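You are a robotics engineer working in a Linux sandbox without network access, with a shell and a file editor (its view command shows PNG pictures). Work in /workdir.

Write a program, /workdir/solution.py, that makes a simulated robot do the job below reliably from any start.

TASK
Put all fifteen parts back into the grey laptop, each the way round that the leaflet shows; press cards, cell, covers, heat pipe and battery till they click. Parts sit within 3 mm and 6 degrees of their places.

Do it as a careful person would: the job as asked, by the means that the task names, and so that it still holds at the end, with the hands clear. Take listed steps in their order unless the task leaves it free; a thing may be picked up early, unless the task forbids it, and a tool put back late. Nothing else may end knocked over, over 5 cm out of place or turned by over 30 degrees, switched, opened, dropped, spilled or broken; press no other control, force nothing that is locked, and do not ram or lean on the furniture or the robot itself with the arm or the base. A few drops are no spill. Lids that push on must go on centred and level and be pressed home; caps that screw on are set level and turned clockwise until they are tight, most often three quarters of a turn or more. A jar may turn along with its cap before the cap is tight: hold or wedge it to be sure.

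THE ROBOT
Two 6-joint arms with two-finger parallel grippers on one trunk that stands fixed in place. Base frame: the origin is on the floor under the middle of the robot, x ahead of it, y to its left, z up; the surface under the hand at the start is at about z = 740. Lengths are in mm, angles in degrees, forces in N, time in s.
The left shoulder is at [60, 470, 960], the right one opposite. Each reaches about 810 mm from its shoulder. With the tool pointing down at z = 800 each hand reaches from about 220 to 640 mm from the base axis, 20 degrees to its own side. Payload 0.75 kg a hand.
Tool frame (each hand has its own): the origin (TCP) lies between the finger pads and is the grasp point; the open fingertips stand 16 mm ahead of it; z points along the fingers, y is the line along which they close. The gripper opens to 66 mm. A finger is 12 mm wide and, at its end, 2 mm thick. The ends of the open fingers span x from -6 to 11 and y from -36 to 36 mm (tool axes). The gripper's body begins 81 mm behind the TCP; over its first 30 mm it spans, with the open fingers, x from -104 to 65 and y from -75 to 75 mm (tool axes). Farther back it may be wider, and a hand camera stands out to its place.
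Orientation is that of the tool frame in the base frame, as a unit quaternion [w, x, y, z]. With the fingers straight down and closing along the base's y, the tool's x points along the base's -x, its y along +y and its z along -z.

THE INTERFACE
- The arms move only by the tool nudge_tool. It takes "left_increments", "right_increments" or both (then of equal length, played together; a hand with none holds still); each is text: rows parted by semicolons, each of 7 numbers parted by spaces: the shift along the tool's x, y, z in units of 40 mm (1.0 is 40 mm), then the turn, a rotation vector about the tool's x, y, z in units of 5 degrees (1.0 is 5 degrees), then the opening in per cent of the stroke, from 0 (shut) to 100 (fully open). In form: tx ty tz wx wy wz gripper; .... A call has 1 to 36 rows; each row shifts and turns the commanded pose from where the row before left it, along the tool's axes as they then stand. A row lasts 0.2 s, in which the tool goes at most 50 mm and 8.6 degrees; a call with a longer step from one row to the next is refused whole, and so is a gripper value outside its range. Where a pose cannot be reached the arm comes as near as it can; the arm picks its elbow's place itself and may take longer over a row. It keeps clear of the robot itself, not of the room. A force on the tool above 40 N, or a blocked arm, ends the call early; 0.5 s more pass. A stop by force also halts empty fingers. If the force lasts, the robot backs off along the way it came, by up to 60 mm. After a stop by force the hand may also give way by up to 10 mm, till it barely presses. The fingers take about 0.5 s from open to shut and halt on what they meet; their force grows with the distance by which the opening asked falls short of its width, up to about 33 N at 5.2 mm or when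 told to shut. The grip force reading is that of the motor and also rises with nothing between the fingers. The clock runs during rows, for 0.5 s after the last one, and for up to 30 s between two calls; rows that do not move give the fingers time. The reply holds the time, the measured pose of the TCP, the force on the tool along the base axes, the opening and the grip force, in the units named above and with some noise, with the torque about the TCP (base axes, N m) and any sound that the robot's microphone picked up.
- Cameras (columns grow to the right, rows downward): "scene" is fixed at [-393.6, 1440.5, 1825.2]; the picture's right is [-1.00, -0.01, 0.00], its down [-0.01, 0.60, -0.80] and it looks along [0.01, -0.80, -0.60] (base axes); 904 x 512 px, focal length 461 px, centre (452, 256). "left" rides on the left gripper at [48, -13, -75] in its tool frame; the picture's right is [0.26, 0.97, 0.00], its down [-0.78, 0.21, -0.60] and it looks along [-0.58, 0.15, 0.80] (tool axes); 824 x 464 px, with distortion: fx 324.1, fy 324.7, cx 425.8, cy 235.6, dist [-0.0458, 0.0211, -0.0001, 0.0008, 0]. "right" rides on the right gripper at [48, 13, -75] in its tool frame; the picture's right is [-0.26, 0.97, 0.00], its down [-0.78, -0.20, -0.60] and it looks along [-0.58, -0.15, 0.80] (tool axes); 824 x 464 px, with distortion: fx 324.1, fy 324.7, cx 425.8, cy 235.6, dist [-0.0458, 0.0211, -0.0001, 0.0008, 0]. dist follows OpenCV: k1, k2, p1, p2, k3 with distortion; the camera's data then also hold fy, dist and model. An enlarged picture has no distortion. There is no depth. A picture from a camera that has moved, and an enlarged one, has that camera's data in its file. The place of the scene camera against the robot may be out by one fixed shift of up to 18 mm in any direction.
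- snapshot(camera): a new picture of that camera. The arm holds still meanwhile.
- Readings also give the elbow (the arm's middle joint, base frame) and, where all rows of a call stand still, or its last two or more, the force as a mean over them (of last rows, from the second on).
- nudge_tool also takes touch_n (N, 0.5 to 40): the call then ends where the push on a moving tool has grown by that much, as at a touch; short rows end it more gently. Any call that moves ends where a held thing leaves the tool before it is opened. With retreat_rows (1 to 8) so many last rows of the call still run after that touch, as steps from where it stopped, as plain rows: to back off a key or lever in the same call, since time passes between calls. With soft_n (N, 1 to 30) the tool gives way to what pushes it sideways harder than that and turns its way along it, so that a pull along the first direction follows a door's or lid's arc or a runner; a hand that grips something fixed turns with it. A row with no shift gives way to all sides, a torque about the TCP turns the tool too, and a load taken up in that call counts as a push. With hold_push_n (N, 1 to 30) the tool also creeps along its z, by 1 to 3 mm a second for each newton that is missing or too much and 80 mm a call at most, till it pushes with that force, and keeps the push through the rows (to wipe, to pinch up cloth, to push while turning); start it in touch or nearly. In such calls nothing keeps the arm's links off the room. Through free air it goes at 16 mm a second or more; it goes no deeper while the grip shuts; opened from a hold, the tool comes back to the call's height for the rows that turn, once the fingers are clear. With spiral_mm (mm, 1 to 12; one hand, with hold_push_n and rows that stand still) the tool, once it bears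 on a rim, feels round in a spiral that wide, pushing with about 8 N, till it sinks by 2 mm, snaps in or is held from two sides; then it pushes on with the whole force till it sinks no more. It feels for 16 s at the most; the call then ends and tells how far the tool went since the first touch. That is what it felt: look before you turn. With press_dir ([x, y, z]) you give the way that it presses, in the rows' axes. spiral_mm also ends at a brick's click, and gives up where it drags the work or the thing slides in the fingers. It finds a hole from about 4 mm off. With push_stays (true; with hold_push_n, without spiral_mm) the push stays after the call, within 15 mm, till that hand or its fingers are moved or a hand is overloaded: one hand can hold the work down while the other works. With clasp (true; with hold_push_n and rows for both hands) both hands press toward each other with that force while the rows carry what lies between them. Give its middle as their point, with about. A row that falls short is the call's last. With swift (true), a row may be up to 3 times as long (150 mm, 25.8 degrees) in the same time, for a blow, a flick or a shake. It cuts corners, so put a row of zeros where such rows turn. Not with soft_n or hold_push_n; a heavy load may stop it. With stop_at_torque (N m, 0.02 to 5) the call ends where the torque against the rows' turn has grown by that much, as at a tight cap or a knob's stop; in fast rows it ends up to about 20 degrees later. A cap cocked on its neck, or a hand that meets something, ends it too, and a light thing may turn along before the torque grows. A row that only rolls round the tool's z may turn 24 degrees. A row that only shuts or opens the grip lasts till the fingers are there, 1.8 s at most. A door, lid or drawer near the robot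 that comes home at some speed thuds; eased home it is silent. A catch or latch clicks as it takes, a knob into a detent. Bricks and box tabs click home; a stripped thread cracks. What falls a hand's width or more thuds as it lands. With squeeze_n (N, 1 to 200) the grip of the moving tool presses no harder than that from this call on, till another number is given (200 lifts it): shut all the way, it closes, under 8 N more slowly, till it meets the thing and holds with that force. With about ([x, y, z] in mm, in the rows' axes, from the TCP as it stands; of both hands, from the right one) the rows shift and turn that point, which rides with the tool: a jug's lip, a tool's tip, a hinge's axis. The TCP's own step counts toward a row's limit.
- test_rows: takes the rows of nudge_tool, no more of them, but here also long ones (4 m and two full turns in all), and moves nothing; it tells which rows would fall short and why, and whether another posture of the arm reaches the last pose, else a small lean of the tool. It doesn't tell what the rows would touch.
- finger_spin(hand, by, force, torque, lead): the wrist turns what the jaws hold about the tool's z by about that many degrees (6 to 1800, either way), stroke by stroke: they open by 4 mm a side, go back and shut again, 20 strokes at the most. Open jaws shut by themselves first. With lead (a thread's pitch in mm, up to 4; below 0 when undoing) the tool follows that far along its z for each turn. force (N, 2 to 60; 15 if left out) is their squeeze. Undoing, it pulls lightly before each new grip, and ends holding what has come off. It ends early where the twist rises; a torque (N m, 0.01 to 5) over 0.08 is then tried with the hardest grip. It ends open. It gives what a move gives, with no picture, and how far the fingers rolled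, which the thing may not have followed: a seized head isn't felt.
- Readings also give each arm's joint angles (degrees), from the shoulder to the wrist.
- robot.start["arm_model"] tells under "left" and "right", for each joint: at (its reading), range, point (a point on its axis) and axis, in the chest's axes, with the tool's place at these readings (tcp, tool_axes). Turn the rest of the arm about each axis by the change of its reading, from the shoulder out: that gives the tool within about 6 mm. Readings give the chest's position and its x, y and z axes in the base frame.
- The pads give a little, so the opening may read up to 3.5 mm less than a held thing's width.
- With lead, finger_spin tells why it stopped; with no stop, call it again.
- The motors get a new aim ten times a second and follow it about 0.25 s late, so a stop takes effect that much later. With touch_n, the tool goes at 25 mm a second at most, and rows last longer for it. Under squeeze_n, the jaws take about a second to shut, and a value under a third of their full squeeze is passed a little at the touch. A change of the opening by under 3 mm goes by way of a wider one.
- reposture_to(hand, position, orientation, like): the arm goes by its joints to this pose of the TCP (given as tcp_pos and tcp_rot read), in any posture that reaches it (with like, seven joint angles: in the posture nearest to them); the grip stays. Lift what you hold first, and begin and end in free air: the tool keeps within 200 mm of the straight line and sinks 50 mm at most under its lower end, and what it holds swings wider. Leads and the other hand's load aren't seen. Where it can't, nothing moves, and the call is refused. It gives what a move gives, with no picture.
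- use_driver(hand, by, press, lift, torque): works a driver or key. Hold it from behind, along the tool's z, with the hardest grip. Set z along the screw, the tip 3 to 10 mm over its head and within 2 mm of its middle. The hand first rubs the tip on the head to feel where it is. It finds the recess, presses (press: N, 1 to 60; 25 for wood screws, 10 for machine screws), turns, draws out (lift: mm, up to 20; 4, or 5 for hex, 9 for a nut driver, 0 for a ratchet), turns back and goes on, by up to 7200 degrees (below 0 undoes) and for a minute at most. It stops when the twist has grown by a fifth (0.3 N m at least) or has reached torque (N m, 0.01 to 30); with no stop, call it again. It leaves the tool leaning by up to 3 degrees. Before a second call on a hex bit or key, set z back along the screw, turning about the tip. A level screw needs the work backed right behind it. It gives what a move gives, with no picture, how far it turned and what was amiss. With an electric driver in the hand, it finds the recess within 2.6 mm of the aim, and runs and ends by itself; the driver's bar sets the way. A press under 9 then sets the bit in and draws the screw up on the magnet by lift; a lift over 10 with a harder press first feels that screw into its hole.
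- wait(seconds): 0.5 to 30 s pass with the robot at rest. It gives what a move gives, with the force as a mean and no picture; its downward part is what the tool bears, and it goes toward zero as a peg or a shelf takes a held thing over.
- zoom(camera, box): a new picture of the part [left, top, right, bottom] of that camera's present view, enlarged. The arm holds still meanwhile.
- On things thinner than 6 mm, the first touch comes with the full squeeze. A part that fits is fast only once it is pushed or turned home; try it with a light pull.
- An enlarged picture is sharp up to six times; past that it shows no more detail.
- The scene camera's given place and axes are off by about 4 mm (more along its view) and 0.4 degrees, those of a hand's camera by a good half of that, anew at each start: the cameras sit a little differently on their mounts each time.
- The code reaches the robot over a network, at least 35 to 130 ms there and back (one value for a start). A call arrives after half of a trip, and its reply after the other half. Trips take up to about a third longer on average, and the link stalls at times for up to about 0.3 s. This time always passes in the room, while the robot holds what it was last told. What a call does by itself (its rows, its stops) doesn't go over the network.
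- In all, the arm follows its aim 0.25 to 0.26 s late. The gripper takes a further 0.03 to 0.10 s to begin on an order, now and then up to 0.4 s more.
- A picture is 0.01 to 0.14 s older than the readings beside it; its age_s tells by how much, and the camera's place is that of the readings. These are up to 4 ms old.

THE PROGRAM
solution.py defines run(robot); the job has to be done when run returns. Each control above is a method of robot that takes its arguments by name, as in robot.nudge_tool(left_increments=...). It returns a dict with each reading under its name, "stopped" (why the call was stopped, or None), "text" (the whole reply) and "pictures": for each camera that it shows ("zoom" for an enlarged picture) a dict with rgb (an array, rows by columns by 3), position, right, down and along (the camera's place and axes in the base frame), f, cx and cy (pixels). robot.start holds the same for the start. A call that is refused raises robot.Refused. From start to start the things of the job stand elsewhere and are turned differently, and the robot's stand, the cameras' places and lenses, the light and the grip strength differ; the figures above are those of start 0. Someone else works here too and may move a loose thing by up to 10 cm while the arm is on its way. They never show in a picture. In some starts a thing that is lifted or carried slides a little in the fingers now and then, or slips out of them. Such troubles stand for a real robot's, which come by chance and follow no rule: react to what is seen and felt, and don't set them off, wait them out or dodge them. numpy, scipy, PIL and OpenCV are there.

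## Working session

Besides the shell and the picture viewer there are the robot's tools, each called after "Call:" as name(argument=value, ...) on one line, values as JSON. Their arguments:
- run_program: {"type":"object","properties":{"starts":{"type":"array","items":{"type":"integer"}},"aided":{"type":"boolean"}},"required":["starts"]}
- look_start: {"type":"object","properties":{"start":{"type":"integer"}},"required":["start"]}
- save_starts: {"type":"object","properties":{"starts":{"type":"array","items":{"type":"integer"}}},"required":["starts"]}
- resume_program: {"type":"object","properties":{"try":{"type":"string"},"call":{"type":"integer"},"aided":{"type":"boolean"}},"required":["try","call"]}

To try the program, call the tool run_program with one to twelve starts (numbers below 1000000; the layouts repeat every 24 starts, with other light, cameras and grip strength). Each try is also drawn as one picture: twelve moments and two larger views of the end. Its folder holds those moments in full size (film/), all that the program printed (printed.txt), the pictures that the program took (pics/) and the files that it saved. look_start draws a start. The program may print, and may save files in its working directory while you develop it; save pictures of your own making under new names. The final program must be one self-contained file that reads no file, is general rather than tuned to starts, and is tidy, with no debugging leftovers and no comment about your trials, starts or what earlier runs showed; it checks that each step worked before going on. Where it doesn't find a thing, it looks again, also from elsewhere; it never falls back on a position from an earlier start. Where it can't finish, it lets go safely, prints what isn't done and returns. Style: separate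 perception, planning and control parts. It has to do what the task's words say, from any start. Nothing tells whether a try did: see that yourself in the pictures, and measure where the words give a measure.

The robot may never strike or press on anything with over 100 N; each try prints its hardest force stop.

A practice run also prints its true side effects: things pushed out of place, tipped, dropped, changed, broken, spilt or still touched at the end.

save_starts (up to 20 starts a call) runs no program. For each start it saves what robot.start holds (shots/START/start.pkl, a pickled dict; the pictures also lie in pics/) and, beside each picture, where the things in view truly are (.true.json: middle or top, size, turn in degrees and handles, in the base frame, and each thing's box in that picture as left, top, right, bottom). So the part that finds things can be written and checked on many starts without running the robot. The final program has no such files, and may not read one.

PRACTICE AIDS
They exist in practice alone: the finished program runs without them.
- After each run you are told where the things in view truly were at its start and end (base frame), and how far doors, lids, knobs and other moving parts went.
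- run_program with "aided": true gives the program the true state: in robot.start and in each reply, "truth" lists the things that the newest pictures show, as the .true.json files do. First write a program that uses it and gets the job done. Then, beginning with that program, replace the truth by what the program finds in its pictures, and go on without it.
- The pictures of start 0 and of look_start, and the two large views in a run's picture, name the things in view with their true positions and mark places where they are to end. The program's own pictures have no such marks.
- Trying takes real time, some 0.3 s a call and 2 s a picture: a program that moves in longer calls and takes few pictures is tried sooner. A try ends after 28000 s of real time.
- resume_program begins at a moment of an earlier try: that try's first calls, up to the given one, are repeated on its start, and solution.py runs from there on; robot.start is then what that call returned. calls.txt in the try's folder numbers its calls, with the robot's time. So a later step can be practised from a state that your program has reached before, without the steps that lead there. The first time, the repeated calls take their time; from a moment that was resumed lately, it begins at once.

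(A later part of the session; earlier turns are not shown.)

```bash
cd /workdir && cat src/60_control.py src/70_job.py
```

```text
# ---------------------------------------------------------------- control

PLAY = np.array([0.3, 2.7, 0.55, 0.42, 0.5, 0.6])          # how far a joint's aim must swing back before it reverses
SCATTER = np.array([0.08, 0.1, 0.08, 0.15, 0.12, 0.2])     # by how much a joint misses a small step
STIFFNESS = np.array([43, 265, 227, 10.4, 37, 10.4])       # N m per radian
ALL_JOINTS, SHOULDER_ONLY = np.ones(6, bool), np.arange(6) == 1
WIDE_FRAME, FULL_FRAME = [190, 0, 660, 264], [0, 0, 824, 464]


class Arm:
    """One arm with its gripper and camera. Poses and joint angles are true ones: readings plus offsets."""

    def __init__(self, robot, side):
        self.robot, self.side = robot, side
        self.offsets = np.zeros(6)
        self.take_readings(robot.start)
        self.aim, self.opening = self.read.copy(), STROKE
        self.sag = np.array([0.05, -0.9, 0.5, 0.0, 0.0, 0.0])    # aim less reading in the middle of the play
        self.way = np.zeros(6)                                   # the way each joint last moved
        self.snaps, self.halted = 0, False
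        picture = robot.start['pictures'][side]
        self.mount = self.given_mount = inv(forward(side, self.read)) @ camera_pose(picture)

    def take_readings(self, reply):
        rotation = Rotation.from_quat(reply[self.side + '_tcp_rot'], scalar_first=True).as_matrix()
        self.read = inverse(self.side, pose(reply[self.side + '_tcp_pos'], rotation))
        if self.read is None:
            self.read = np.delete(reply[self.side + '_joint angles'], 2)
        self.gap, self.reply = reply[self.side + '_finger_gap'], reply

    def holds(self, width):
        return self.opening == 0 and self.gap > width / 2

    @property
    def joints(self):
        return self.read + self.offsets

    @property
    def tool(self):
        return forward(self.side, self.joints)

    def look(self, frame=FULL_FRAME):
        picture = self.robot.zoom(camera=self.side, box=frame)['pictures']['zoom']
        read = inverse(self.side, camera_pose(picture) @ inv(self.given_mount))
        self.read = self.read if read is None else read
        return View(picture, self, self.read, self.gap)

    def send(self, aims, rest=0):
        """Play aims for the joints as rows, and then some rows of rest."""
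        steps = []
        for aim in aims:
            for q in spaced(self.side, self.aim, aim, 47.0):
                steps.append(inv(forward(self.side, self.aim)) @ forward(self.side, q))
                self.aim = q
        rows = [' '.join(f'{value:.5f}' for value in (*step[:3, 3] / 40, *rotvec(step) / 5, self.opening / STROKE * 100))
                for step in steps + [np.eye(4)] * rest]
        for first in range(0, len(rows), 36):
            reply = self.robot.nudge_tool(**{self.side + '_increments': ';'.join(rows[first:first + 36])})
            self.take_readings(reply)
            self.snaps += 'snap' in str(reply.get('heard'))
            if reply['stopped']:
                self.aim, self.halted = self.read + self.sag, True
                raise Trouble(reply['stopped'])

    def regain(self):
        """After a stop the robot's aim is not known: give it a new one outright. The hand must be in free air."""
        if self.halted:
            self.aim = np.clip(self.read + self.sag, LOWEST_JOINTS, HIGHEST_JOINTS)
            tool = forward(self.side, self.aim)
            self.take_readings(self.robot.reposture_to(
                hand=self.side, position=tool[:3, 3].tolist(), like=np.insert(self.aim, 2, 0).tolist(),
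                orientation=Rotation.from_matrix(tool[:3, :3]).as_quat(scalar_first=True).tolist()))
            self.halted = False

    def follow(self, path, rest=1, moving=ALL_JOINTS, free=True):
        """Go through joint angles, leading the moving joints by their friction; free: the hand touches nothing."""
        aims, last, way = [], self.joints, np.zeros(6)
        for q in path:
            way = np.where(moving & (np.abs(q - last) > 0.02), np.sign(q - last), way)
            aims.append(np.where(moving, q - self.offsets, self.read) + self.sag + way * PLAY / 2)
            last = q
        self.send(aims, rest)
        self.way = np.where(way != 0, way, self.way)
        if free:
            lag = self.aim - self.read
            self.sag = np.where(way != 0, lag - way * PLAY / 2, np.clip(self.sag, lag - PLAY / 2, lag + PLAY / 2))

    def go(self, q, step=45.0, free=True):
        self.follow(spaced(self.side, self.joints, q, step), free=free)

    def reach(self, tool, point, step=20.0, free=True):
        self.go(nearest_posture(self.side, tool, self.joints, point), step, free)

    def creep(self, goal, point, weights, tolerance, tries=4):
        """Bring the tool to a near pose, each time by the joints that promise the least miss.

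        weights turns a pose_error into the misses that count, in mm. Returns the miss that is left.
        """
        for left in range(tries, -1, -1):
            miss = weights @ pose_error(self.tool, goal, point)
            if norm(miss) < tolerance or not left:
                break
            effects, options = weights @ jacobian(self.side, self.joints, point), []
            for choice in itertools.product((False, True), repeat=6):
                used = effects * choice
                step = np.linalg.solve(used.T @ used + 0.02 * np.eye(6), used.T @ miss)
                scatter = (SCATTER + 0.1 * PLAY * (step * self.way < 0)) * np.linalg.norm(used, axis=0)
                if ((self.joints + step > LOWEST_JOINTS - 3) & (self.joints + step < HIGHEST_JOINTS + 2)).all():
                    options.append((math.hypot(norm(miss - used @ step), norm(scatter)), np.array(choice), step))
            _, choice, step = min(options, key=lambda option: option[0])
            if not choice.any():
                break
            self.follow([self.joints + step], moving=choice)
        return norm(miss)

    def rise(self, height, free=True):
        """Go up, or down, by the shoulder alone."""
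        self.follow(spaced(self.side, self.joints, raised(self.side, self.joints, height), 6.0), 1, SHOULDER_ONLY, free)

    def lean(self, force, point, rest=1):
        """Push straight down with a point of the tool that already touches something."""
        torques = -np.degrees(jacobian(self.side, self.joints, point)[2]) * force / 1000
        aim = self.read + self.sag + SHOULDER_ONLY * PLAY / 2 + np.degrees(torques / STIFFNESS)
        self.send(np.linspace(self.aim, aim, 3)[1:], rest)

    def set_opening(self, opening, rest=3):
        self.opening = float(np.clip(opening, 0, STROKE))
        self.send([], rest)

# ---------------------------------------------------------------- the job

TIP = FINGERTIP.mean(0)
ATTEMPTS = 8
SPOTS = [(u, v) for u in (-480, -290, -100, 100, 290, 480) for v in (-140, 130)]    # of a close search, from the laptop


def weighing(height, tilt, yaw):
    """Weights for Arm.creep: what an error in height (per mm) and in tilt and yaw (per degree) counts for."""
    return np.diag([1, 1, height, tilt, tilt, yaw])


def corners_of(model):
    return np.vstack([prism.corners() for prism in model.prisms])


def deviation(model, wanted, found):
    """How far a part is from a pose: sideways and upward (mm), and turned and tilted (degrees)."""
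    error = inv(wanted) @ found
    return norm(error[:2, 3]), error[2, 3], abs(wrap(yaw_of(error), model.period)) if model.period else 0.0, tilt_of(error)


class Job:
    def __init__(self, robot):
        self.arms = {side: Arm(robot, side) for side in ('right', 'left')}
        self.scene, self.busy = None, None

    # ---- getting about

    def travel(self, arm, end, load=()):
        """Take an arm to a posture, clear of what is known; load: points on what it holds, in the tool's frame."""
        if self.scene is None:
            return arm.go(end)
        fingers = np.vstack(finger_pieces(arm.opening, [FINGERTIP]))
        arm.follow(route(arm.side, arm.joints, end, Relief(self.scene), np.vstack([fingers, *load]), 30.0 if load else 42.0))

    def travel_to(self, arm, tool, load=()):
        near = inverse(arm.side, tool)
        self.travel(arm, nearest_posture(arm.side, tool, arm.joints if near is None else near, TIP), load)

    def back_off(self, arm):
        """Lift the hand off whatever it is at."""
        for _ in range(3):
            try:
                if apply(arm.tool, TIP)[2] < PEDESTAL + 35:
                    arm.reach(shift(z=30) @ arm.tool, TIP, 8, free=not arm.halted)
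                return arm.regain()
            except Trouble as trouble:
                print(f'backing off: {trouble}')

    def park(self, arm):
        outward = -SENSE[arm.side]
        self.travel(arm, viewpoint(arm.side, arm.mount, [400, outward * 520, LAPTOP_LEVEL], 330, -outward * 75))

    def use(self, side):
        """The arm of that side, once the other one is out of its way."""
        if self.busy not in (None, self.arms[side]):
            self.park(self.busy)
        self.busy = self.arms[side]
        return self.busy

    # ---- looking round

    def overlook(self, side, target, distance, heading, load=()):
        """A wide picture of a place, or None if that arm cannot get there."""
        for swerve in (0, 25, -25, 60, -60):
            q = viewpoint(side, self.arms[side].mount, target, distance, heading + swerve)
            if q is not None and (self.scene is None or Relief(self.scene).crowding(forward(side, q), STROKE) == 0):
                self.travel(self.use(side), q, load)
                return self.busy.look(WIDE_FRAME)
        return None

    def survey(self):
        """Find the laptop, calibrate both arms on it, and find the leaflet and the parts."""
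        self.park(self.arms['left'])
        for y in (40, -90, 170):
            view = self.overlook('right', [500, y, LAPTOP_LEVEL], 450, 165)
            first = find_laptop(view, shift(520, y, LAPTOP_LEVEL) @ turn(z=-90))
            if first.support > 0.6:
                break
        else:
            raise Trouble('the laptop is not in sight')
        scene, marks, sweeps = Scene(first.pose), [view], []
        for side in self.arms:
            outward = -SENSE[side]
            for u, v, distance, swing in ((0, -110, 380, 180), (50, -30, 260, 90), (50, -30, 260, -90), (0, -30, 300, -40)):
                target = apply(scene.level, [-outward * u, v, 0])
                marks.append(self.overlook(side, target, distance, bearing(side, target) + outward * swing))
            for u in (250, 420):
                sweeps.append(self.overlook(side, apply(scene.level, [-outward * u, 0, 0]), 450, -outward * 80))
        marks, sweeps, self.scene = [view for view in marks if view], [view for view in sweeps if view], scene
        self.calibrate(marks, sweeps)
        scene.leaflet = find_leaflet(marks + sweeps, scene.laptop)
        scene.discover(marks, [HEAT_PIPE])
        scene.discover(sweeps, scene.wanted())
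        self.seek()

    def calibrate(self, marks, others):
        for arm in self.arms.values():
            calibrate_mount(arm, [view for view in marks + others if view.arm is arm])
        sightings = []
        for view in marks:
            view.locate()
            seen = find_laptop(view, self.scene.level, extent=(70, 70), swing=9)
            if seen.support > 0.6:
                sightings.append((view, inv(view.camera) @ seen.pose))
        self.scene.laptop, _ = calibrate_joints(list(self.arms.values()), sightings, self.scene.level)
        for view in marks + others:
            view.locate()

    def seek(self, near=None):
        """Look from closer at one place after another, the nearest first, till no part is missing."""
        scene = self.scene
        spots = [apply(scene.level, [u, v, -5]) for u, v in SPOTS] + ([] if near is None else [np.r_[near[:2], BOARD]])
        near = self.busy.tool[:3, 3] if near is None else near
        for spot in sorted(spots, key=lambda spot: norm(spot[:2] - near[:2])):
            for side in sorted(self.arms, key=lambda side: norm(spot - SHOULDER[side]) - 150 * (self.arms[side] is self.busy)):
                if scene.wanted() and (view := self.overlook(side, spot, 320, SENSE[side] * 85)):
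                    scene.discover([view], scene.wanted())
                    break

    def refind_laptop(self, arm, model=None, held=None):
        """Look for the laptop from above, perhaps with a part in the hand."""
        scene, load = self.scene, () if model is None else [apply(held, corners_of(model))]
        for u in (0, -90, 90):
            target = apply(scene.level, [u, -20, 0])
            if view := self.overlook(arm.side, target, 380, bearing(arm.side, target) - SENSE[arm.side] * 90, load):
                covers = scene.covers() + ([] if model is None else [(model, view.tool @ held)])
                seen = find_laptop(view, scene.level, scene.laptop_prisms(), (130, 130), 30, covers)
                if seen.support > 0.55:
                    scene.laptop = seen.pose
                    return
        raise Trouble('the laptop is not in sight')

    def measure(self, view, model, guess, doubt):
        sighting = sight(view, model, guess, doubt)
        if backing(sighting) < 0.5:
            raise Trouble(f'the {model.name} is not where it should be')
        return sighting.pose

    def measure_both(self, arm, model, guess, doubt):
        """Measure a part and the laptop below it in one picture; returns the part's pose."""
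        view = arm.look()
        found = self.measure(view, model, guess, doubt)
        if not self.scene.track_laptop(view, [(model, found)]):
            raise Trouble('the laptop is not where it should be')
        return found

    # ---- handling a part

    def approach(self, errand, pick):
        """Bring the open hand over the part and see how it lies; None if that calls for a new plan."""
        arm, part = self.use(pick.side), errand.part
        arm.opening = errand.widest_jaws(pick)
        self.travel_to(arm, shift(z=40) @ part.pose @ turn(z=pick.spin) @ pick.grasp.part_tool)
        lying = identify(arm.look(), part.model, part.pose)
        if lying is None:
            raise Trouble(f'the {part.model.name} is no longer where it was')
        aside, _, turned, _ = deviation(part.model, part.pose, lying)
        part.pose = self.scene.settled(lying)
        return lying if aside < 14 and turned < 10 else None

    def grip(self, arm, model, lying, pick):
        """Come down round the part, take it and lift it; returns its pose in the tool's frame."""
        hold, part_tool = pick.grasp.hold, turn(z=pick.spin) @ pick.grasp.part_tool
        above = shift(z=model.size[2] - hold.height + 5)
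        arm.reach(above @ lying @ part_tool, TIP)
        lying = self.measure(arm.look(), model, lying, 3)
        arm.creep(above @ lying @ part_tool, TIP, weighing(0.25, 0.4, 0.3), 1.5)
        arm.reach(shift(z=0.7) @ lying @ part_tool, TIP, 5)
        lying = self.measure(arm.look(), model, lying, 2)
        arm.creep(lying @ part_tool, TIP, weighing(2, 0.4, 0.3), 2.0, 3)
        held = inv(arm.tool) @ lying
        held[1, 3] = inv(pick.grasp.part_tool)[1, 3]
        arm.set_opening(0, 4)
        if not hold.width - 4 < arm.gap < hold.width + 4:
            raise Trouble(f'the fingers missed the {model.name}')
        arm.reach(shift(z=22) @ arm.tool, TIP, 8)
        view = arm.look()
        return inv(view.tool) @ self.measure(view, model, view.tool @ held @ turn(z=wrap(pick.spin) * (model.period > 0)), 3)

    def land(self, arm, model, held, standing, hover):
        """Set the held part down at a pose in the laptop's frame; returns how it is held then."""
        scene, lever = self.scene, math.radians(min(model.radius, 70))
        for attempt in range(5):
            landing = nearest_posture(arm.side, scene.laptop @ shift(z=1.5) @ standing @ inv(held), arm.joints, held[:3, 3])
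            over = raised(arm.side, landing, hover - 1.5)
            if attempt == 0:
                arm.go(over, 12)
            else:
                weights = weighing(1, 0.35 * lever, lever)
                down = weights @ jacobian(arm.side, arm.joints, held[:3, 3])[:, 1]
                weights = (np.eye(6) - 0.8 * np.outer(down, down) / (down @ down)) @ weights
                arm.creep(forward(arm.side, over), held[:3, 3], weights, 0.7, 5)
                arm.rise(-(inv(scene.laptop @ standing) @ arm.tool @ held)[2, 3] - 1.5, free=False)
            held = inv(arm.tool) @ self.measure_both(arm, model, arm.tool @ held, 2)
            aside, _, turned, _ = deviation(model, scene.laptop @ standing, arm.tool @ held)
            if attempt and aside + turned * lever < 1.5 + 0.4 * attempt:
                break
            if 0 < attempt < 4:
                arm.rise(hover + 1.5)
        return held

    def push(self, arm, point, forces):
        """Press down harder and harder till a snap is heard."""
        before = arm.snaps
        for force in forces:
            if arm.snaps == before:
                arm.lean(force, point)
        arm.lean(0, point, 0)

    def let_go(self, arm, width):
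        arm.set_opening(width + 5)
        arm.reach(shift(z=25) @ arm.tool, TIP, 8)

    def deliver(self, errand, arm, held, width):
        """Carry the held part to its bay or a stopover and let go of it there; returns which."""
        scene, model, bay = self.scene, errand.model, errand.bay
        for _ in range(4):
            put = errand.best_put(arm.side, inv(held), width)
            if put.lying is None:
                break
            try:
                self.travel_to(arm, shift(z=28) @ scene.laptop @ put.standing @ inv(held), [apply(held, corners_of(model))])
                before, held = held, inv(arm.tool) @ self.measure_both(arm, model, arm.tool @ held, 2)
                if norm(pose_error(before, held, np.zeros(3))) > 4:
                    continue
                snaps = arm.snaps
                hover = max(post.high for post in bay.guides) - bay.seat[2, 3] + 3.5 if put.final else 6
                self.land(arm, model, held, put.standing, hover)
                if put.final and bay.presses and arm.snaps == snaps and tilt_of(put.standing) < 6:
                    self.push(arm, TIP, (5, 10))
                self.let_go(arm, width)
                return put
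            except Trouble as trouble:
                if not arm.holds(width):
                    raise
                print(f'{model.name}: {trouble}')
                self.back_off(arm)
                self.refind_laptop(arm, model, held)
                errand = Errand(scene, errand.part, bay)
        self.travel_to(arm, shift(z=25) @ errand.part.pose @ inv(held), [apply(held, corners_of(model))])
        arm.reach(errand.part.pose @ inv(held), TIP, 5, free=False)
        self.let_go(arm, width)
        raise Trouble(f'the {model.name} had to be put back')

    def inspect(self, arm, model, lying):
        """Where a part that should lie so in the laptop truly lies, in the laptop's frame."""
        found = self.measure_both(arm, model, self.scene.laptop @ lying, 3)
        return inv(self.scene.laptop) @ found

    def press(self, errand, arm, lying):
        """Press on the middle of a part with shut fingertips; returns the arm that did."""
        model, scene = errand.model, self.scene
        top = max(prism.high for prism in model.prisms if cv2.pointPolygonTest(prism.outline.astype(np.float32), (0, 0), True) > -4)
        side, tool = errand.best_press(apply(scene.level @ lying, [0, 0, top]), arm)
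        arm, tool = self.use(side), scene.laptop @ inv(scene.level) @ tool
        arm.opening = 0
        self.travel_to(arm, shift(z=25) @ tool)
        arm.go(raised(side, nearest_posture(side, tool, arm.joints, TIP), 6), 10)
        arm.creep(forward(side, raised(side, nearest_posture(side, tool, arm.joints, TIP), 6)), TIP, weighing(0.5, 0.1, 0.1), 1.5)
        snaps = arm.snaps
        arm.rise(tool[2, 3] - arm.tool[2, 3] - 2, free=False)
        if arm.snaps == snaps:
            self.push(arm, TIP, (6, 12, 18, 24))
        arm.reach(shift(z=25) @ arm.tool, TIP, 10)
        arm.set_opening(STROKE)
        return arm

    # ---- one bay after another

    def fetch(self, part, bay, tried):
        """Move a part one stage toward its bay, and seat it if it gets there."""
        scene, model, errand = self.scene, part.model, Errand(self.scene, part, bay)
        pick = errand.best_pick(tried)
        if pick.side is None:
            raise Trouble(f'the {model.name} is out of reach')
        lying = self.approach(errand, pick)
        if lying is None:
            return
        tried.append(pick)
        arm = self.arms[pick.side]
        held = self.grip(arm, model, lying, pick)
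        scene.loose.remove(part)
        snaps = sum(arm.snaps for arm in self.arms.values())
        put = self.deliver(errand, arm, held, pick.grasp.hold.width)
        lying = self.inspect(arm, model, put.lying)
        for _ in range(2):
            clicked = not bay.presses or sum(arm.snaps for arm in self.arms.values()) > snaps
            aside, high, turned, tilt = deviation(model, bay.seat, lying)
            if clicked or not put.final or aside > 3.5 or turned > 7:
                break
            arm = self.press(errand, arm, lying)
            lying = self.inspect(arm, model, put.lying)
        clicked = not bay.presses or sum(arm.snaps for arm in self.arms.values()) > snaps
        aside, high, turned, tilt = deviation(model, bay.seat, lying)
        if clicked and (bay.presses or high < 2 and tilt < 3) and aside < 2.4 and turned < 4.5:
            scene.seated[bay] = bay.seat @ shift(*(inv(bay.seat) @ lying)[:2, 3]) @ turn(z=yaw_of(lying))
        else:
            part.pose = scene.level @ lying
            scene.loose.append(part)

    def refit(self, bay):
        """Try to fill a bay."""
        scene, tried = self.scene, []
        for _ in range(ATTEMPTS):
            parts = [part for part in scene.loose if part.model is bay.model]
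            if bay in scene.seated or not parts:
                return
            part = max(parts, key=lambda part: 1e3 * scene.in_laptop(part.pose[:3, 3])
                       + np.sign(bay.seat[0, 3]) * apply(inv(scene.laptop), part.pose[:3, 3])[0])
            try:
                self.fetch(part, bay, tried)
            except Trouble as trouble:
                print(f'{bay.model.name}: {trouble}')
                self.recover(part)

    def recover(self, part):
        """Free the hand and look for a part that is not where it was thought to be."""
        arm, scene = self.busy, self.scene
        near = part.pose[:3, 3] if part in scene.loose else apply(arm.tool, TIP)
        if arm.opening == 0:
            arm.set_opening(arm.gap + 8)
        self.back_off(arm)
        arm.opening = STROKE
        scene.loose = [other for other in scene.loose if other is not part]
        self.seek(near)


def run(robot):
    job = Job(robot)
    try:
        job.survey()
        for bay in BAYS:
            job.refit(bay)
    except (Trouble, robot.Refused) as trouble:
        print(f'giving up: {trouble}')
    job.park(job.busy)
    left = [bay.model.name for bay in BAYS if job.scene is None or bay not in job.scene.seated]
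    print('not fitted: ' + ', '.join(left) if left else 'all fifteen parts are fitted')
```

```bash
cd /workdir && for f in mk.sh hook.py lib.py data.py show.py refine.py refit_parts.py res.py; do echo "=== $f"; cat dev/$f; done; ls runs; ls /tmp/S.pkl /tmp/pl.py
```

```text
=== mk.sh
#!/bin/bash
cd /workdir; cat src/*.py > solution.py; if [ -n "$1" ]; then cat dev/hook.py "$@" >> solution.py; fi; python -c "import ast;ast.parse(open('solution.py').read())" && wc -l solution.py
=== hook.py

# ---- development only
import pickle, time, traceback, base64, zlib, sys, builtins
np.set_printoptions(suppress=True, precision=2, linewidth=200)
LOG, SEEN, MOVES, NOW, CALLS, STATES, TAG, JOB = [], [], [], [0.0], [0], [], [''], []
def note(*a): builtins.print(f'{NOW[0]:6.1f} #{CALLS[0]}', *a, flush=True)
def print(*a): note('!!', *a)
def wrapped(owner, name):
    def deco(f):
        old = owner[name] if isinstance(owner, dict) else getattr(owner, name)
        new = lambda *a, **k: f(old, *a, **k)
        owner.__setitem__(name, new) if isinstance(owner, dict) else setattr(owner, name, new)
    return deco
G = globals()
@wrapped(Arm, 'look')
def _(old, self, *a):
    v = old(self, *a); v.number = len(LOG); s = JOB[0].scene
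    LOG.append(dict(side=self.side, jpg=cv2.imencode('.jpg', v.image.astype('u1'), [1, 96])[1], lens=v.lens, joints=v.joints, gap=v.gap, offsets=self.offsets.copy(), mount=self.mount.copy(), given=self.given_mount, t=self.reply['time_s'], tag=TAG[0], by=sys._getframe(2).f_code.co_name + '/' + sys._getframe(3).f_code.co_name, call=CALLS[0],
                    seated=s and {BAYS.index(b): T for b, T in s.seated.items()}, loose=s and [(p.model.name, p.pose) for p in s.loose], laptop=s and s.laptop))
    return v
@wrapped(Arm, 'send')
def _(old, self, aims, rest=0):
    before = self.aim.copy(), self.read.copy()
    try: old(self, aims, rest)
    finally:
        r = self.reply; NOW[0] = r['time_s']
        MOVES.append(dict(side=self.side, before=before, aim=self.aim.copy(), read=self.read.copy(), n=len(aims), t=r['time_s'], sag=self.sag.copy(), force=r[self.side + '_ft_force'], torque=r[self.side + '_ft_torque'], gap=self.gap, opening=self.opening, call=CALLS[0], by=sys._getframe(2).f_code.co_name))
        if r.get('heard') or r['stopped']: note('    heard', r.get('heard'), 'stopped', r['stopped'])
@wrapped(G, 'sight')
def _(old, view, model, guess, doubt, *a):
    s = old(view, model, guess, doubt, *a); SEEN.append((view.number, model.name, s.pose, guess, s.support))
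    note('    sight', view.number, f'{s.support:.2f} {s.length:.0f}', s.pose[:3, 3] - guess[:3, 3], rotvec(inv(guess) @ s.pose), 'at', s.pose[:3, 3].round(1), f'tilt {tilt_of(s.pose):.1f}'); return s
@wrapped(Scene, 'track_laptop')
def _(old, self, view, *a):
    b = self.laptop; r = old(self, view, *a); SEEN.append((view.number, 'laptop', self.laptop, b, self.support[0]))
    note('    laptop', view.number, f'{self.support[0]:.2f} {self.support[1]:.0f}', self.laptop[:3, 3] - b[:3, 3], rotvec(inv(self.level) @ self.laptop), f'z {self.laptop[2, 3]:.1f}'); return r
@wrapped(Scene, 'discover')
def _(old, self, views, models):
    before = list(self.loose); r = old(self, views, models)
    note('  discover', [v.number for v in views], len(models), [(p.model.name, *p.pose[:2, 3].round().astype(int).tolist(), round(yaw_of(p.pose))) for p in self.loose if p not in before]); return r
@wrapped(G, 'calibrate_joints')
def _(old, arms, *a):
    r = old(arms, *a); note('calibrated', r[0][:3, 3], r[1], [arm.offsets for arm in arms]); return r
@wrapped(Arm, 'creep')
def _(old, self, goal, point, *a):
    c, e = CALLS[0], pose_error(self.tool, goal, point); r = old(self, goal, point, *a)
    note('    creep', CALLS[0] - c, e.round(1), '->', pose_error(self.tool, goal, point).round(1), f'{r:.1f}'); return r
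@wrapped(Errand, 'best_pick')
def _(old, self, tried):
    p = old(self, tried)
    if p.side: note('PICK', self.model.name, self.part.pose[:3, 3].round(), p.side, f'cost {p.cost:.1f} pitch {np.degrees(np.arcsin(p.grasp.part_tool[2, 0])):.0f} spin {p.spin} width {p.grasp.hold.width} at', apply(p.grasp.part_tool, TIP).round(0))
    return p
@wrapped(Job, 'grip')
def _(old, self, arm, model, lying, pick):
    r = old(self, arm, model, lying, pick); note(f'  held gap {arm.gap}', 'tip in part', apply(inv(r), FINGERTIP).round(1).tolist(), 'turn', rotvec(r @ pick.grasp.part_tool).round(1)); return r
@wrapped(Job, 'land')
def _(old, self, arm, model, held, standing, hover):
    note('  land at', standing[:3, 3], round(tilt_of(standing))); r = old(self, arm, model, held, standing, hover)
    e = inv(self.scene.laptop @ standing) @ arm.tool @ r; note('  landed', e[:3, 3], rotvec(e)); return r
@wrapped(Arm, 'lean')
def _(old, self, force, point, *a):
    old(self, force, point, *a); note('    lean', force, apply(inv(JOB[0].scene.laptop) @ self.tool, point), self.reply[self.side + '_ft_force'])
@wrapped(Job, 'inspect')
def _(old, self, arm, model, lying):
    r = old(self, arm, model, lying); note('  LIES', model.name, (inv(lying) @ r)[:3, 3], rotvec(inv(lying) @ r)); return r
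@wrapped(Job, 'refit')
def _(old, self, bay):
    STATES.append(state(self)); TAG[0] = BAYS.index(bay); note('== bay', TAG[0], bay.model.name, 'state', len(STATES) - 1); old(self, bay)
    note('== done' if bay in self.scene.seated else '== FAILED', TAG[0])
@wrapped(Job, '__init__')
def _(old, self, robot): JOB[:] = [self]; old(self, robot)
class Counting:
    def __init__(s, robot): s.robot = robot; s.start = robot.start; s.Refused = robot.Refused
    def __getattr__(s, name):
        f = getattr(s.robot, name)
        def g(**kw): CALLS[0] += 1; return f(**kw)
        return g
def dump(**extra): pickle.dump(dict(views=LOG, seen=SEEN, moves=MOVES, states=STATES, **extra), open('log.pkl', 'wb'))
def state(job):
    s = job.scene
    return dict(calls=CALLS[0], bay=len(STATES), arms={k: {n: v for n, v in a.__dict__.items() if n not in ('robot', 'reply')} for k, a in job.arms.items()},
                busy=job.busy and job.busy.side, laptop=s.laptop, leaflet=s.leaflet, loose=[(p.model.name, p.pose) for p in s.loose], seated={BAYS.index(b): T for b, T in s.seated.items()})
def restore(robot, st):
    job = Job.__new__(Job); job.arms = {}; CALLS[0] = st['calls']; models = {b.model.name: b.model for b in BAYS}; JOB[:] = [job]
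    for k, d in st['arms'].items():
        a = job.arms[k] = Arm.__new__(Arm); a.robot, a.reply = robot, robot.start; a.__dict__.update(d)
    job.busy = job.arms.get(st['busy']); s = job.scene = Scene(st['laptop']); s.leaflet = st['leaflet']
    s.loose = [Part(models[n], T) for n, T in st['loose']]; s.seated = {BAYS[k]: T for k, T in st['seated'].items()}
    return job
_run = run
def run(robot):
    t = time.process_time()
    try: _run(Counting(robot))
    except Exception: traceback.print_exc(file=sys.stdout)
    note('cpu', round(time.process_time() - t), 'views', len(LOG)); dump()
=== lib.py
import glob, pickle, sys, json, time
for _f in sorted(glob.glob('/workdir/src/*.py')): exec(compile(open(_f).read(), _f, 'exec'))
np.set_printoptions(suppress=True, precision=2, linewidth=220)
exec(open('/workdir/dev/truth.py').read())
def save(f, im): cv2.imwrite(f, np.ascontiguousarray(np.clip(im, 0, 255).astype('u1')[..., ::-1]))
def _m(p, R): return pose(p, Rotation.from_matrix(np.array(R).T).as_matrix())
CAM = {'left': _m([47.6, -13, -75], [[0.257, 0.966, 0], [-0.775, 0.206, -0.598], [-0.578, 0.153, 0.802]]), 'right': _m([47.6, 12.6, -74.8], [[-0.257, 0.966, 0], [-0.775, -0.206, -0.598], [-0.578, -0.153, 0.802]])}
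class FakeArm:
    def __init__(s, side, offsets=None, mount=None): s.side = side; s.offsets = np.zeros(6) if offsets is None else np.array(offsets); s.mount = CAM[side] if mount is None else mount
def draw(view, items, scale=1, gain=1):
    "items: (prisms, pose[, covers])"
    im = cv2.resize(np.clip(view.image * gain, 0, 255).astype('u1'), None, fx=scale, fy=scale, interpolation=cv2.INTER_CUBIC)
    for it in items:
        e = expected_edges(view, *it)
        if len(e.points) == 0: continue
        off, found = measure_edges(view.image, e, 2.0)
        for p, f in zip((e.pixels + 0.5) * scale - 0.5, found): cv2.circle(im, tuple((p * 16).astype(int)), 12, (0, 255, 0) if f else (255, 0, 255), -1, cv2.LINE_AA, 4)
    return im
def montage(f, ims, cols, scale=1):
    ims = [cv2.resize(np.clip(i, 0, 255).astype('u1'), None, fx=scale, fy=scale, interpolation=cv2.INTER_AREA) for i in ims]
    h = max(i.shape[0] for i in ims); w = max(i.shape[1] for i in ims)
    M = np.zeros(((len(ims) + cols - 1) // cols * h, cols * w, 3), np.uint8)
    for k, im in enumerate(ims): M[k // cols * h:k // cols * h + im.shape[0], k % cols * w:k % cols * w + im.shape[1]] = im
    save(f, M)
def text(im, s, y=16): cv2.putText(im, s, (3, y), 0, 0.55, (255, 255, 0), 2); return im
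def make_view(l, k=0):
    a = FakeArm(l['side'], l['offsets'], l['mount']); a.given_mount = l['given']; K = l['lens']
    v = View(dict(rgb=cv2.imdecode(l['jpg'], 1), f=K[0, 0], cx=K[0, 2] + .5, cy=K[1, 2] + .5), a, l['joints'], l['gap']); v.tag = l['tag']; v.t = l['t']; v.number = k
    return v
class Lazy:
    def __init__(s, logs): s.logs = logs
    def __len__(s): return len(s.logs)
    def __getitem__(s, k): return make_view(s.logs[k], k)
def load(run, as_logged=True):
    L = pickle.load(open(f'/workdir/runs/{run}/log.pkl', 'rb'))
    return Lazy(L['views']), None, L
def calib(views, arms):
    for a in arms.values(): calibrate_mount(a, [v for v in views if v.arm is a and v.tag in ('sweep', 'first', 'calib')])
    for v in views: v.locate()
    S = []
    for v in views:
        if v.tag in ('first', 'calib'):
            C = candidates(v, LAPTOP, shift(520, 50, 750) @ turn(z=-90), (200, 200), 25, 3)
            s = max((fit(v, LAPTOP.prisms, c, (20, 20, 20, 5, 5, 5), 10) for c in C), key=lambda s: s.support)
            S.append((v, inv(v.camera) @ s.pose)); v.support = s.support; lap = s.pose
    lap, miss = calibrate_joints(list(arms.values()), S, shift(*lap[:2, 3], 750) @ turn(z=yaw_of(lap)))
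    for v in views: v.locate()
    return lap, miss, S
NAMES = {'laptop touchpad': TOUCHPAD, 'laptop speaker': SPEAKER, 'cooling fan': FAN, 'green memory module': MEMORY, 'black drive card': DRIVE, 'white wireless card': WIRELESS, 'clock cell': CELL, 'red port board': PORT_BOARD, 'copper heat pipe': HEAT_PIPE, 'blue heat spreader': SPREADER, 'perforated shield': SHIELD, 'slim battery': BATTERY}
def true_parts(s):
    return [(NAMES[t['name']], shift(t['centre'][0], t['centre'][1], t['centre'][2] - t['size'][2] / 2) @ turn(z=t['yaw']) @ shift(y=-7 if 'pipe' in t['name'] else 0), t) for t in truth(s % 24) if t['name'] in NAMES]
=== data.py
exec(open('/workdir/dev/lib.py').read())
M = {b.model.name: b.model for b in BAYS}; M['laptop'] = LAPTOP
def samples(runs):
    "one entry per (view, thing): best logged sighting"
    out = []
    for run in runs:
        views, arms, L = load(run, True); best = {}
        for k, n, T, g, s in L['seen']:
            if (k, n) not in best or s > best[k, n]['support']: best[k, n] = dict(run=run, k=k, name=n, pose=T, guess=g, support=s, by=L['views'][k]['by'], log=L['views'][k])
        out += best.values()
    return out
def rectified(view, T, half, z, px):
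    xs, ys = np.arange(-half[0], half[0], 1 / px) + 0.5 / px, -(np.arange(-half[1], half[1], 1 / px) + 0.5 / px)
    P = np.dstack([*np.meshgrid(xs, ys), np.full((len(ys), len(xs)), z)])
    return sample(view.image, view.pixels(T, P), cv2.INTER_CUBIC)
def gridded(im, half, px, prisms=(), step=10):
    im = np.clip(im, 0, 255).astype('u1').copy()
    for x in range(-int(half[0] // step) * step, int(half[0]) + 1, step):
        for y in range(-int(half[1] // step) * step, int(half[1]) + 1, step): cv2.circle(im, (int((x + half[0]) * px), int((half[1] - y) * px)), 1 + (x == 0 and y == 0), (255, 255, 0), -1)
    for p in prisms: cv2.polylines(im, [(np.c_[(p.outline[:, 0] + half[0]) * px, (half[1] - p.outline[:, 1]) * px] * 16 - 8).astype(np.int32)], True, (255, 0, 255), 1, cv2.LINE_AA, 4)
    return im
=== show.py
exec(open('/workdir/dev/lib.py').read())
"show.py run views... [-z]"
M = {b.model.name: b.model for b in BAYS}
args = sys.argv[1:]; ims = []; crop = None; plain = '-p' in args
for a in args:
    if a.startswith('-c'): crop = [int(x) for x in a[2:].split(',')]
    elif a.startswith('-'): pass
    elif 'start' in a: views, arms, L = load(a, True)
    else:
        k = int(a); v = views[k]; items = []; cov = []
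        for s in L['seen']:
            if s[0] == k and s[1] != 'laptop': items = [(M[s[1]].prisms, s[2])]; cov = [(M[s[1]], s[2])]
        for s in L['seen']:
            if s[0] == k and s[1] == 'laptop':
                sc = Scene(s[2]); sc.seated = {BAYS[i]: T for i, T in L['views'][k]['seated'].items()}; items.append((sc.laptop_prisms(), s[2], cov))
        if crop: z = 3; im = draw(v, [] if plain else items, z, 1.3)[crop[1]*z:crop[3]*z, crop[0]*z:crop[2]*z].copy()
        else: im = draw(v, [] if plain else items)
        ims.append(text(im, str(k)))
montage('/tmp/a.png', ims, max(1, 1700 // ims[0].shape[1]))
=== refine.py
import inspect
_src = open('/workdir/src/30_vision.py').read(); _src = _src[_src.index('def expected_edges'):_src.index('def likeness')]
_src = _src.replace('def expected_edges', 'def edges_meta').replace("flank & (height > prism.low + 0.5)])", "flank & (height > prism.low + 0.5), side, share, height == prism.high])").replace("rows[:, 7])))", "rows[:, 7]))), rows[shown]")
exec(_src)
def refine(build, p0, sigma, data, rounds=(2.0, 1.5, 1.0, 0.7, 0.7), spread=(3, 3, 3, 1, 1, 2), shared=None, floor=1.5):
    """data: list of [view, pose, covers]; shared: group ids with one pose (cameras then get small corrections)"""
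    p0 = np.array(p0, float); p = p0.copy(); sigma = np.broadcast_to(np.array(sigma, float), p.shape); guess = [d[1] for d in data]
    for mm in rounds:
        pr = build(p); H = np.diag(1 / sigma ** 2); g = (p0 - p) / sigma ** 2; back = []; allr = []
        prs = [build(p + 0.01 * e) for e in np.eye(len(p))]
        def pts(prisms, m):
            out = np.zeros((len(m), 3))
            for k in np.unique(m[:, 6]).astype(int):
                s = m[:, 6] == k; o = prisms[k].outline; sd = m[s, 9].astype(int) % len(o); t = m[s, 10:11]
                out[s] = np.c_[o[sd] * (1 - t) + o[(sd + 1) % len(o)] * t, np.where(m[s, 11] > 0, prisms[k].high, prisms[k].low)]
            return out
        for d, G in zip(data, guess):
            v, T = d[:2]; sc = v.lens[0, 0] / abs((inv(v.camera) @ T)[2, 3]); reach = round(max(floor, mm * sc) * 2) / 2
            e, m = edges_meta(v, pr, T, *d[2:3])
            if len(m) < 10: back.append(None); continue
            off, f = measure_edges(v.image, e, reach); C = inv(v.camera) @ T
            rays = apply(C, e.points); sl = (e.normals * (v.lens[:2, 2] - e.pixels)).sum(1)
            pull = np.c_[e.normals * v.lens[0, 0], sl] / rays[:, 2:] @ C[:3, :3]; A = np.c_[pull, np.radians(np.cross(e.points, pull))]
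            B = np.array([((pts(q, m) - e.points) * pull).sum(1) * 100 for q in prs]).T
            w = f / (1 + (off / (reach / 2)) ** 2) ** 2 / 1.0 * 0.3; S = np.array(spread, float); b = inv(T) @ G
            Haa = A.T @ (A * w[:, None]) + np.diag(1 / S ** 2); Hab = A.T @ (B * w[:, None]); ga = A.T @ (w * off) + np.r_[b[:3, 3], rotvec(b)] / S ** 2
            H += B.T @ (B * w[:, None]) - Hab.T @ np.linalg.solve(Haa, Hab); g += B.T @ (w * off) - Hab.T @ np.linalg.solve(Haa, ga); back.append((Haa, Hab, ga)); allr.append(np.where(f, abs(off), 9))
        dp = np.linalg.solve(H, g); p = p + dp
        for d, b in zip(data, back):
            if b: s = np.linalg.solve(b[0], b[2] - b[1] @ dp); d[1] = d[1] @ shift(*s[:3]) @ turn(*s[3:])
    r = np.concatenate(allr); print('   median px', np.median(r).round(2), 'within 1px', (r < 1).mean().round(2), len(r))
    return p, np.sqrt(np.diag(np.linalg.inv(H)))
def refine_named(build, P, data, fixed=(), sig=1.0, **kw):
    keys = list(P); p, sd = refine(lambda x: build(dict(zip(keys, x))), [P[k] for k in keys], [0.003 if k in fixed else sig for k in keys], data, **kw)
    print('   ', ', '.join(f'{k}={x:.2f}({s:.2f})' for k, x, s in zip(keys, p, sd) if k not in fixed)); return dict(zip(keys, p))
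=== refit_parts.py
exec(open('/workdir/dev/data.py').read()); exec(open('/workdir/dev/refine.py').read())
S = pickle.load(open('/tmp/S.pkl', 'rb'))
from types import SimpleNamespace as NS
def B(f): return lambda d: f(NS(**d))
DEF = {
 'touchpad': (B(lambda p: [block(-48, 48, -27, 27, 0, p.h, DARK_GREEN), block(-p.fx, p.fx, -p.fy, p.fy, p.h, p.h + .01, DARK_GREEN, 'line'), block(-p.wx, p.wx, p.wy0, p.wy1, p.h, p.wh, WHITE),
    block(-p.ox, p.ox, p.wy1, 27, p.h, p.oh, ORANGE), block(p.c0, p.c1, -p.cy, p.cy, p.h, p.ch, BLACK)]), dict(h=2.4, fx=28.6, fy=21.5, wx=11, wy0=15, wy1=20, wh=4, ox=9, oh=2.8, c0=-38.5, c1=-30.5, cy=4, ch=3.4), ('h',)),
 'speaker': (B(lambda p: [block(-p.x, p.x, -p.y, p.y, p.lo, p.h, BLACK), block(-p.gx, p.gx, -p.gy, p.gy, p.h, p.gh, GREY), *[disc(0, y, p.r, p.h, p.dh, (60, 100, 190)) for y in (-p.dy, p.dy)]]),
    dict(x=12, y=31, lo=0, h=9.6, gx=8, gy=17.3, gh=9.8, r=4.3, dh=10, dy=25.5), ('y', 'h')),
 'fan': (B(lambda p: [Prism(np.array([[-20, -27], [20, -27], [25, -25], [27, -20], [27, 27], [-27, 27], [-27, -20], [-25, -25]], float), p.lo, p.h, BLACK), disc(0, p.cy, p.R, p.Rh - .01, p.Rh, BLACK, 'line'),
    block(-p.ox, p.ox, p.oy, p.oy1, p.h, p.oh, ORANGE), disc(0, p.cy, p.r, p.hh - .1, p.hh, (170, 182, 190))]), dict(lo=0, h=8.8, cy=-2, R=19.5, Rh=8.9, ox=25.5, oy=21.5, oy1=27, oh=9, r=9, hh=9.2), ('h',)),
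 'memory module': (B(lambda p: [block(-35, 35, -15, 15, 0, p.h, GREEN), block(-p.gx, p.gx, p.gy, p.gy1, p.h, p.h + .1, GOLD), block(p.a0, p.a1, p.y0, p.y1, p.h, p.ch, BLACK), block(p.b0, p.b1, p.y0, p.y1, p.h, p.ch, BLACK),
    block(p.w0, p.w1, p.wy0, p.wy1, p.wh - .1, p.wh, WHITE)]), dict(h=2.4, gx=34.5, gy=11, gy1=15, a0=-31, a1=-21, b0=-18, b1=-8, y0=-11, y1=7, ch=3.8, w0=-3.8, w1=32.5, wy0=-11, wy1=7, wh=3.8), ('h',)),
 'port board': (B(lambda p: [block(-22, 22, -15, 15, 0, p.h, RED), block(p.c0, p.c1, -p.cy, p.cy, p.h, p.ch, BLACK), block(p.x0, p.x1, p.y0, p.y1, p.h, p.ph, (150, 150, 148)), block(p.x0, p.x1, -p.y1, -p.y0, p.h, p.ph, (150, 150, 148))]),
    dict(h=2.4, c0=-16, c1=-7, cy=4.5, ch=3.6, x0=8, x1=22, y0=1, y1=14, ph=8), ('h',)),
 'wireless card': (B(lambda p: [block(-15, 15, -11, 11, 0, p.h, (190, 186, 172)), block(p.w0, p.w1, -p.wy, p.wy, p.h, p.wh, WHITE), block(p.g0, p.g1, -p.gy, p.gy, p.h, p.h + .1, GOLD)]),
    dict(h=2.4, w0=-12, w1=9, wy=9.3, wh=4, g0=11.5, g1=15, gy=10.5), ('h',)),
 'drive card': (B(lambda p: [block(-40, 40, -11, 11, 0, p.h, BLACK), block(p.w0, p.w1, -p.wy, p.wy, p.wh - .1, p.wh, WHITE), block(p.g0, p.g1, -p.gy, p.gy, p.h, p.h + .1, GOLD)]),
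    dict(h=2.4, w0=-38, w1=15.5, wy=9.7, wh=3.8, g0=36, g1=40, gy=10.5), ('h',)),
 'clock cell': (B(lambda p: [disc(0, 0, p.r, 0, p.h, (140, 141, 142))]), dict(r=10, h=3.2), ('h',)),
 'shield': (B(lambda p: [block(-80, 80, -20, 20, 0, 8, PALE), *[disc(p.dx * k, y, p.r, 8, 8.01, BLACK) for k in range(-11, 12) for y in (-p.dy, 0, p.dy)]]), dict(dx=6.4, dy=10, r=1), ()),
 'heat spreader': (B(lambda p: [block(-33, 33, -11, 11, 0, p.h, (10, 35, 80)), *[block(-33, 33, k * p.dy - p.w, k * p.dy + p.w, p.h, 5, BLUE) for k in range(-2, 3)]]), dict(h=1.8, dy=5, w=1), ()),
 'battery': (B(lambda p: [block(-p.x, p.x, -p.y, p.y, p.lo, p.h, BLACK), block(-p.rx, p.rx, p.ry, p.ry1, p.h, p.rh, RED), block(p.l0, p.l1, p.ly0, p.ly1, p.h, p.h + .1, PALE)]),
    dict(x=98, y=28, lo=0, h=8.8, rx=15, ry=19, ry1=28, rh=9, l0=35, l1=88, ly0=-21, ly1=9.5), ('h', 'y')),
}
if __name__ == '__main__':
  for name in sys.argv[1:] or DEF:
    build, P, fixed = DEF[name]; print(name)
    ss = [s for s in S if s['name'] == name and s['support'] > 0.7 and tilt_of(s['pose']) < 12]
    ss = [ss[int(i)] for i in np.linspace(0, len(ss) - 1, min(len(ss), 36))]
    data = [[make_view(s['log']), s['pose']] for s in ss]
    P = refine_named(build, P, data, fixed, 0.7, rounds=(2.5, 1.5, 1.0, 0.7, 0.7, 0.7), spread=(3, 3, 3, 1, 1, 2))
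=== res.py
"usage: res.py run state_index script  -> solution.py with the embedded state STATE"
import pickle, sys, base64, zlib, subprocess
L = pickle.load(open(f'/workdir/runs/{sys.argv[1]}/log.pkl', 'rb')); st = L['states'][int(sys.argv[2])]
open('/tmp/_state.py', 'w').write(f"STATE = pickle.loads(zlib.decompress(base64.b64decode('{base64.b64encode(zlib.compress(pickle.dumps(st))).decode()}')))\n")
subprocess.run(['/workdir/dev/mk.sh', '/tmp/_state.py', sys.argv[3]]); print('call', st['calls'])
003_start1
004_start0
005_start0
006_start0
007_start0
008_start0
009_start0
009_start13
009_start2
009_start4
010_start11
010_start20
011_start11
012_start11
013_start0
013_start1
013_start11
013_start20
/tmp/S.pkl
/tmp/pl.py
```

```bash
cd /workdir && ls runs/013_start0 runs/013_start0/film | head -40 && grep -n "== bay\|== done\|FAILED\|!!" runs/013_start0/printed.txt | head -80; cat dev/truth.py
```

```text
runs/013_start0:
calls.txt
film
film.png
log.pkl
pics
printed.txt
solution.py

runs/013_start0/film:
00_0s.png
01_41s.png
02_106s.png
03_132s.png
04_188s.png
05_265s.png
06_373s.png
07_519s.png
08_726s.png
09_851s.png
10_999s.png
11_1133s.png
7:  87.7 #34 == bay 0 speaker state 0
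34: 132.2 #75 == done 0
35: 132.2 #75 == bay 1 speaker state 1
56: 163.1 #99 == done 1
57: 163.1 #99 == bay 2 touchpad state 2
79: 191.2 #121 == done 2
80: 191.2 #121 == bay 3 fan state 3
133: 268.2 #185 == done 3
134: 268.2 #185 == bay 4 fan state 4
158: 303.8 #210 == done 4
159: 303.8 #210 == bay 5 memory module state 5
186: 331.2 #234 == done 5
187: 331.2 #234 == bay 6 memory module state 6
213: 360.8 #259 == done 6
214: 360.8 #259 == bay 7 port board state 7
244: 402.4 #294 == done 7
245: 402.4 #294 == bay 8 wireless card state 8
276: 449.1 #324 == done 8
277: 449.1 #324 == bay 9 clock cell state 9
319: 509.7 #373 !! clock cell: stopped in row 3 (left hand): the force on the tool passed its limit at 40 N (the readings are from after the stop); the commanded pose is now the measured one
331: 530.9 #390 !! clock cell: the laptop is not where it should be
335: 569.8 #400 !! clock cell: the clock cell is not where it should be
337: 579.7 #405 !! clock cell: the clock cell is not where it should be
338: 600.2 #413 !! clock cell: the clock cell had to be put back
347: 615.8 #426 !! clock cell: the fingers missed the clock cell
355: 639.0 #441 !! clock cell: the fingers missed the clock cell
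363: 664.7 #457 !! clock cell: the fingers missed the clock cell
371: 688.5 #472 !! clock cell: the fingers missed the clock cell
379: 711.5 #487 !! clock cell: the fingers missed the clock cell
388: 733.1 #501 !! clock cell: the clock cell is not where it should be
390: 745.9 #506 == FAILED 9
391: 745.9 #506 == bay 10 drive card state 10
403: 772.7 #523 !! drive card: the drive card had to be put back
443: 836.3 #573 == done 10
444: 836.3 #573 == bay 11 shield state 11
473: 891.6 #605 !! shield: stopped in row 3 (right hand): the force on the tool passed its limit at 40 N (the readings are from after the stop); the commanded pose is now the measured one
499: 942.2 #644 == done 11
500: 942.2 #644 == bay 12 heat spreader state 12
537:1008.4 #699 == done 12
538:1008.4 #699 == bay 13 heat pipe state 13
541:1013.6 #701 !! heat pipe: the heat pipe is no longer where it was
545:1021.1 #705 !! heat pipe: the heat pipe is no longer where it was
549:1028.7 #709 !! heat pipe: the heat pipe is no longer where it was
553:1036.0 #713 !! heat pipe: the heat pipe is no longer where it was
557:1043.6 #717 !! heat pipe: the heat pipe is no longer where it was
561:1051.2 #721 !! heat pipe: the heat pipe is no longer where it was
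565:1058.6 #725 !! heat pipe: the heat pipe is no longer where it was
569:1066.0 #729 !! heat pipe: the heat pipe is no longer where it was
571:1068.7 #731 == FAILED 13
572:1068.7 #731 == bay 14 battery state 14
606:1127.0 #778 == done 14
607:1133.1 #779 !! not fitted: clock cell, heat pipe
import json, glob, numpy as np
def truth(s):
    out = {}
    for f in sorted(glob.glob(f'/workdir/shots/{s}/pics/*.true.json')):
        d = json.load(open(f))
        for t in (d if isinstance(d, list) else d['things']): out[(t['name'], tuple(t['centre']))] = t
    return list(out.values())
```

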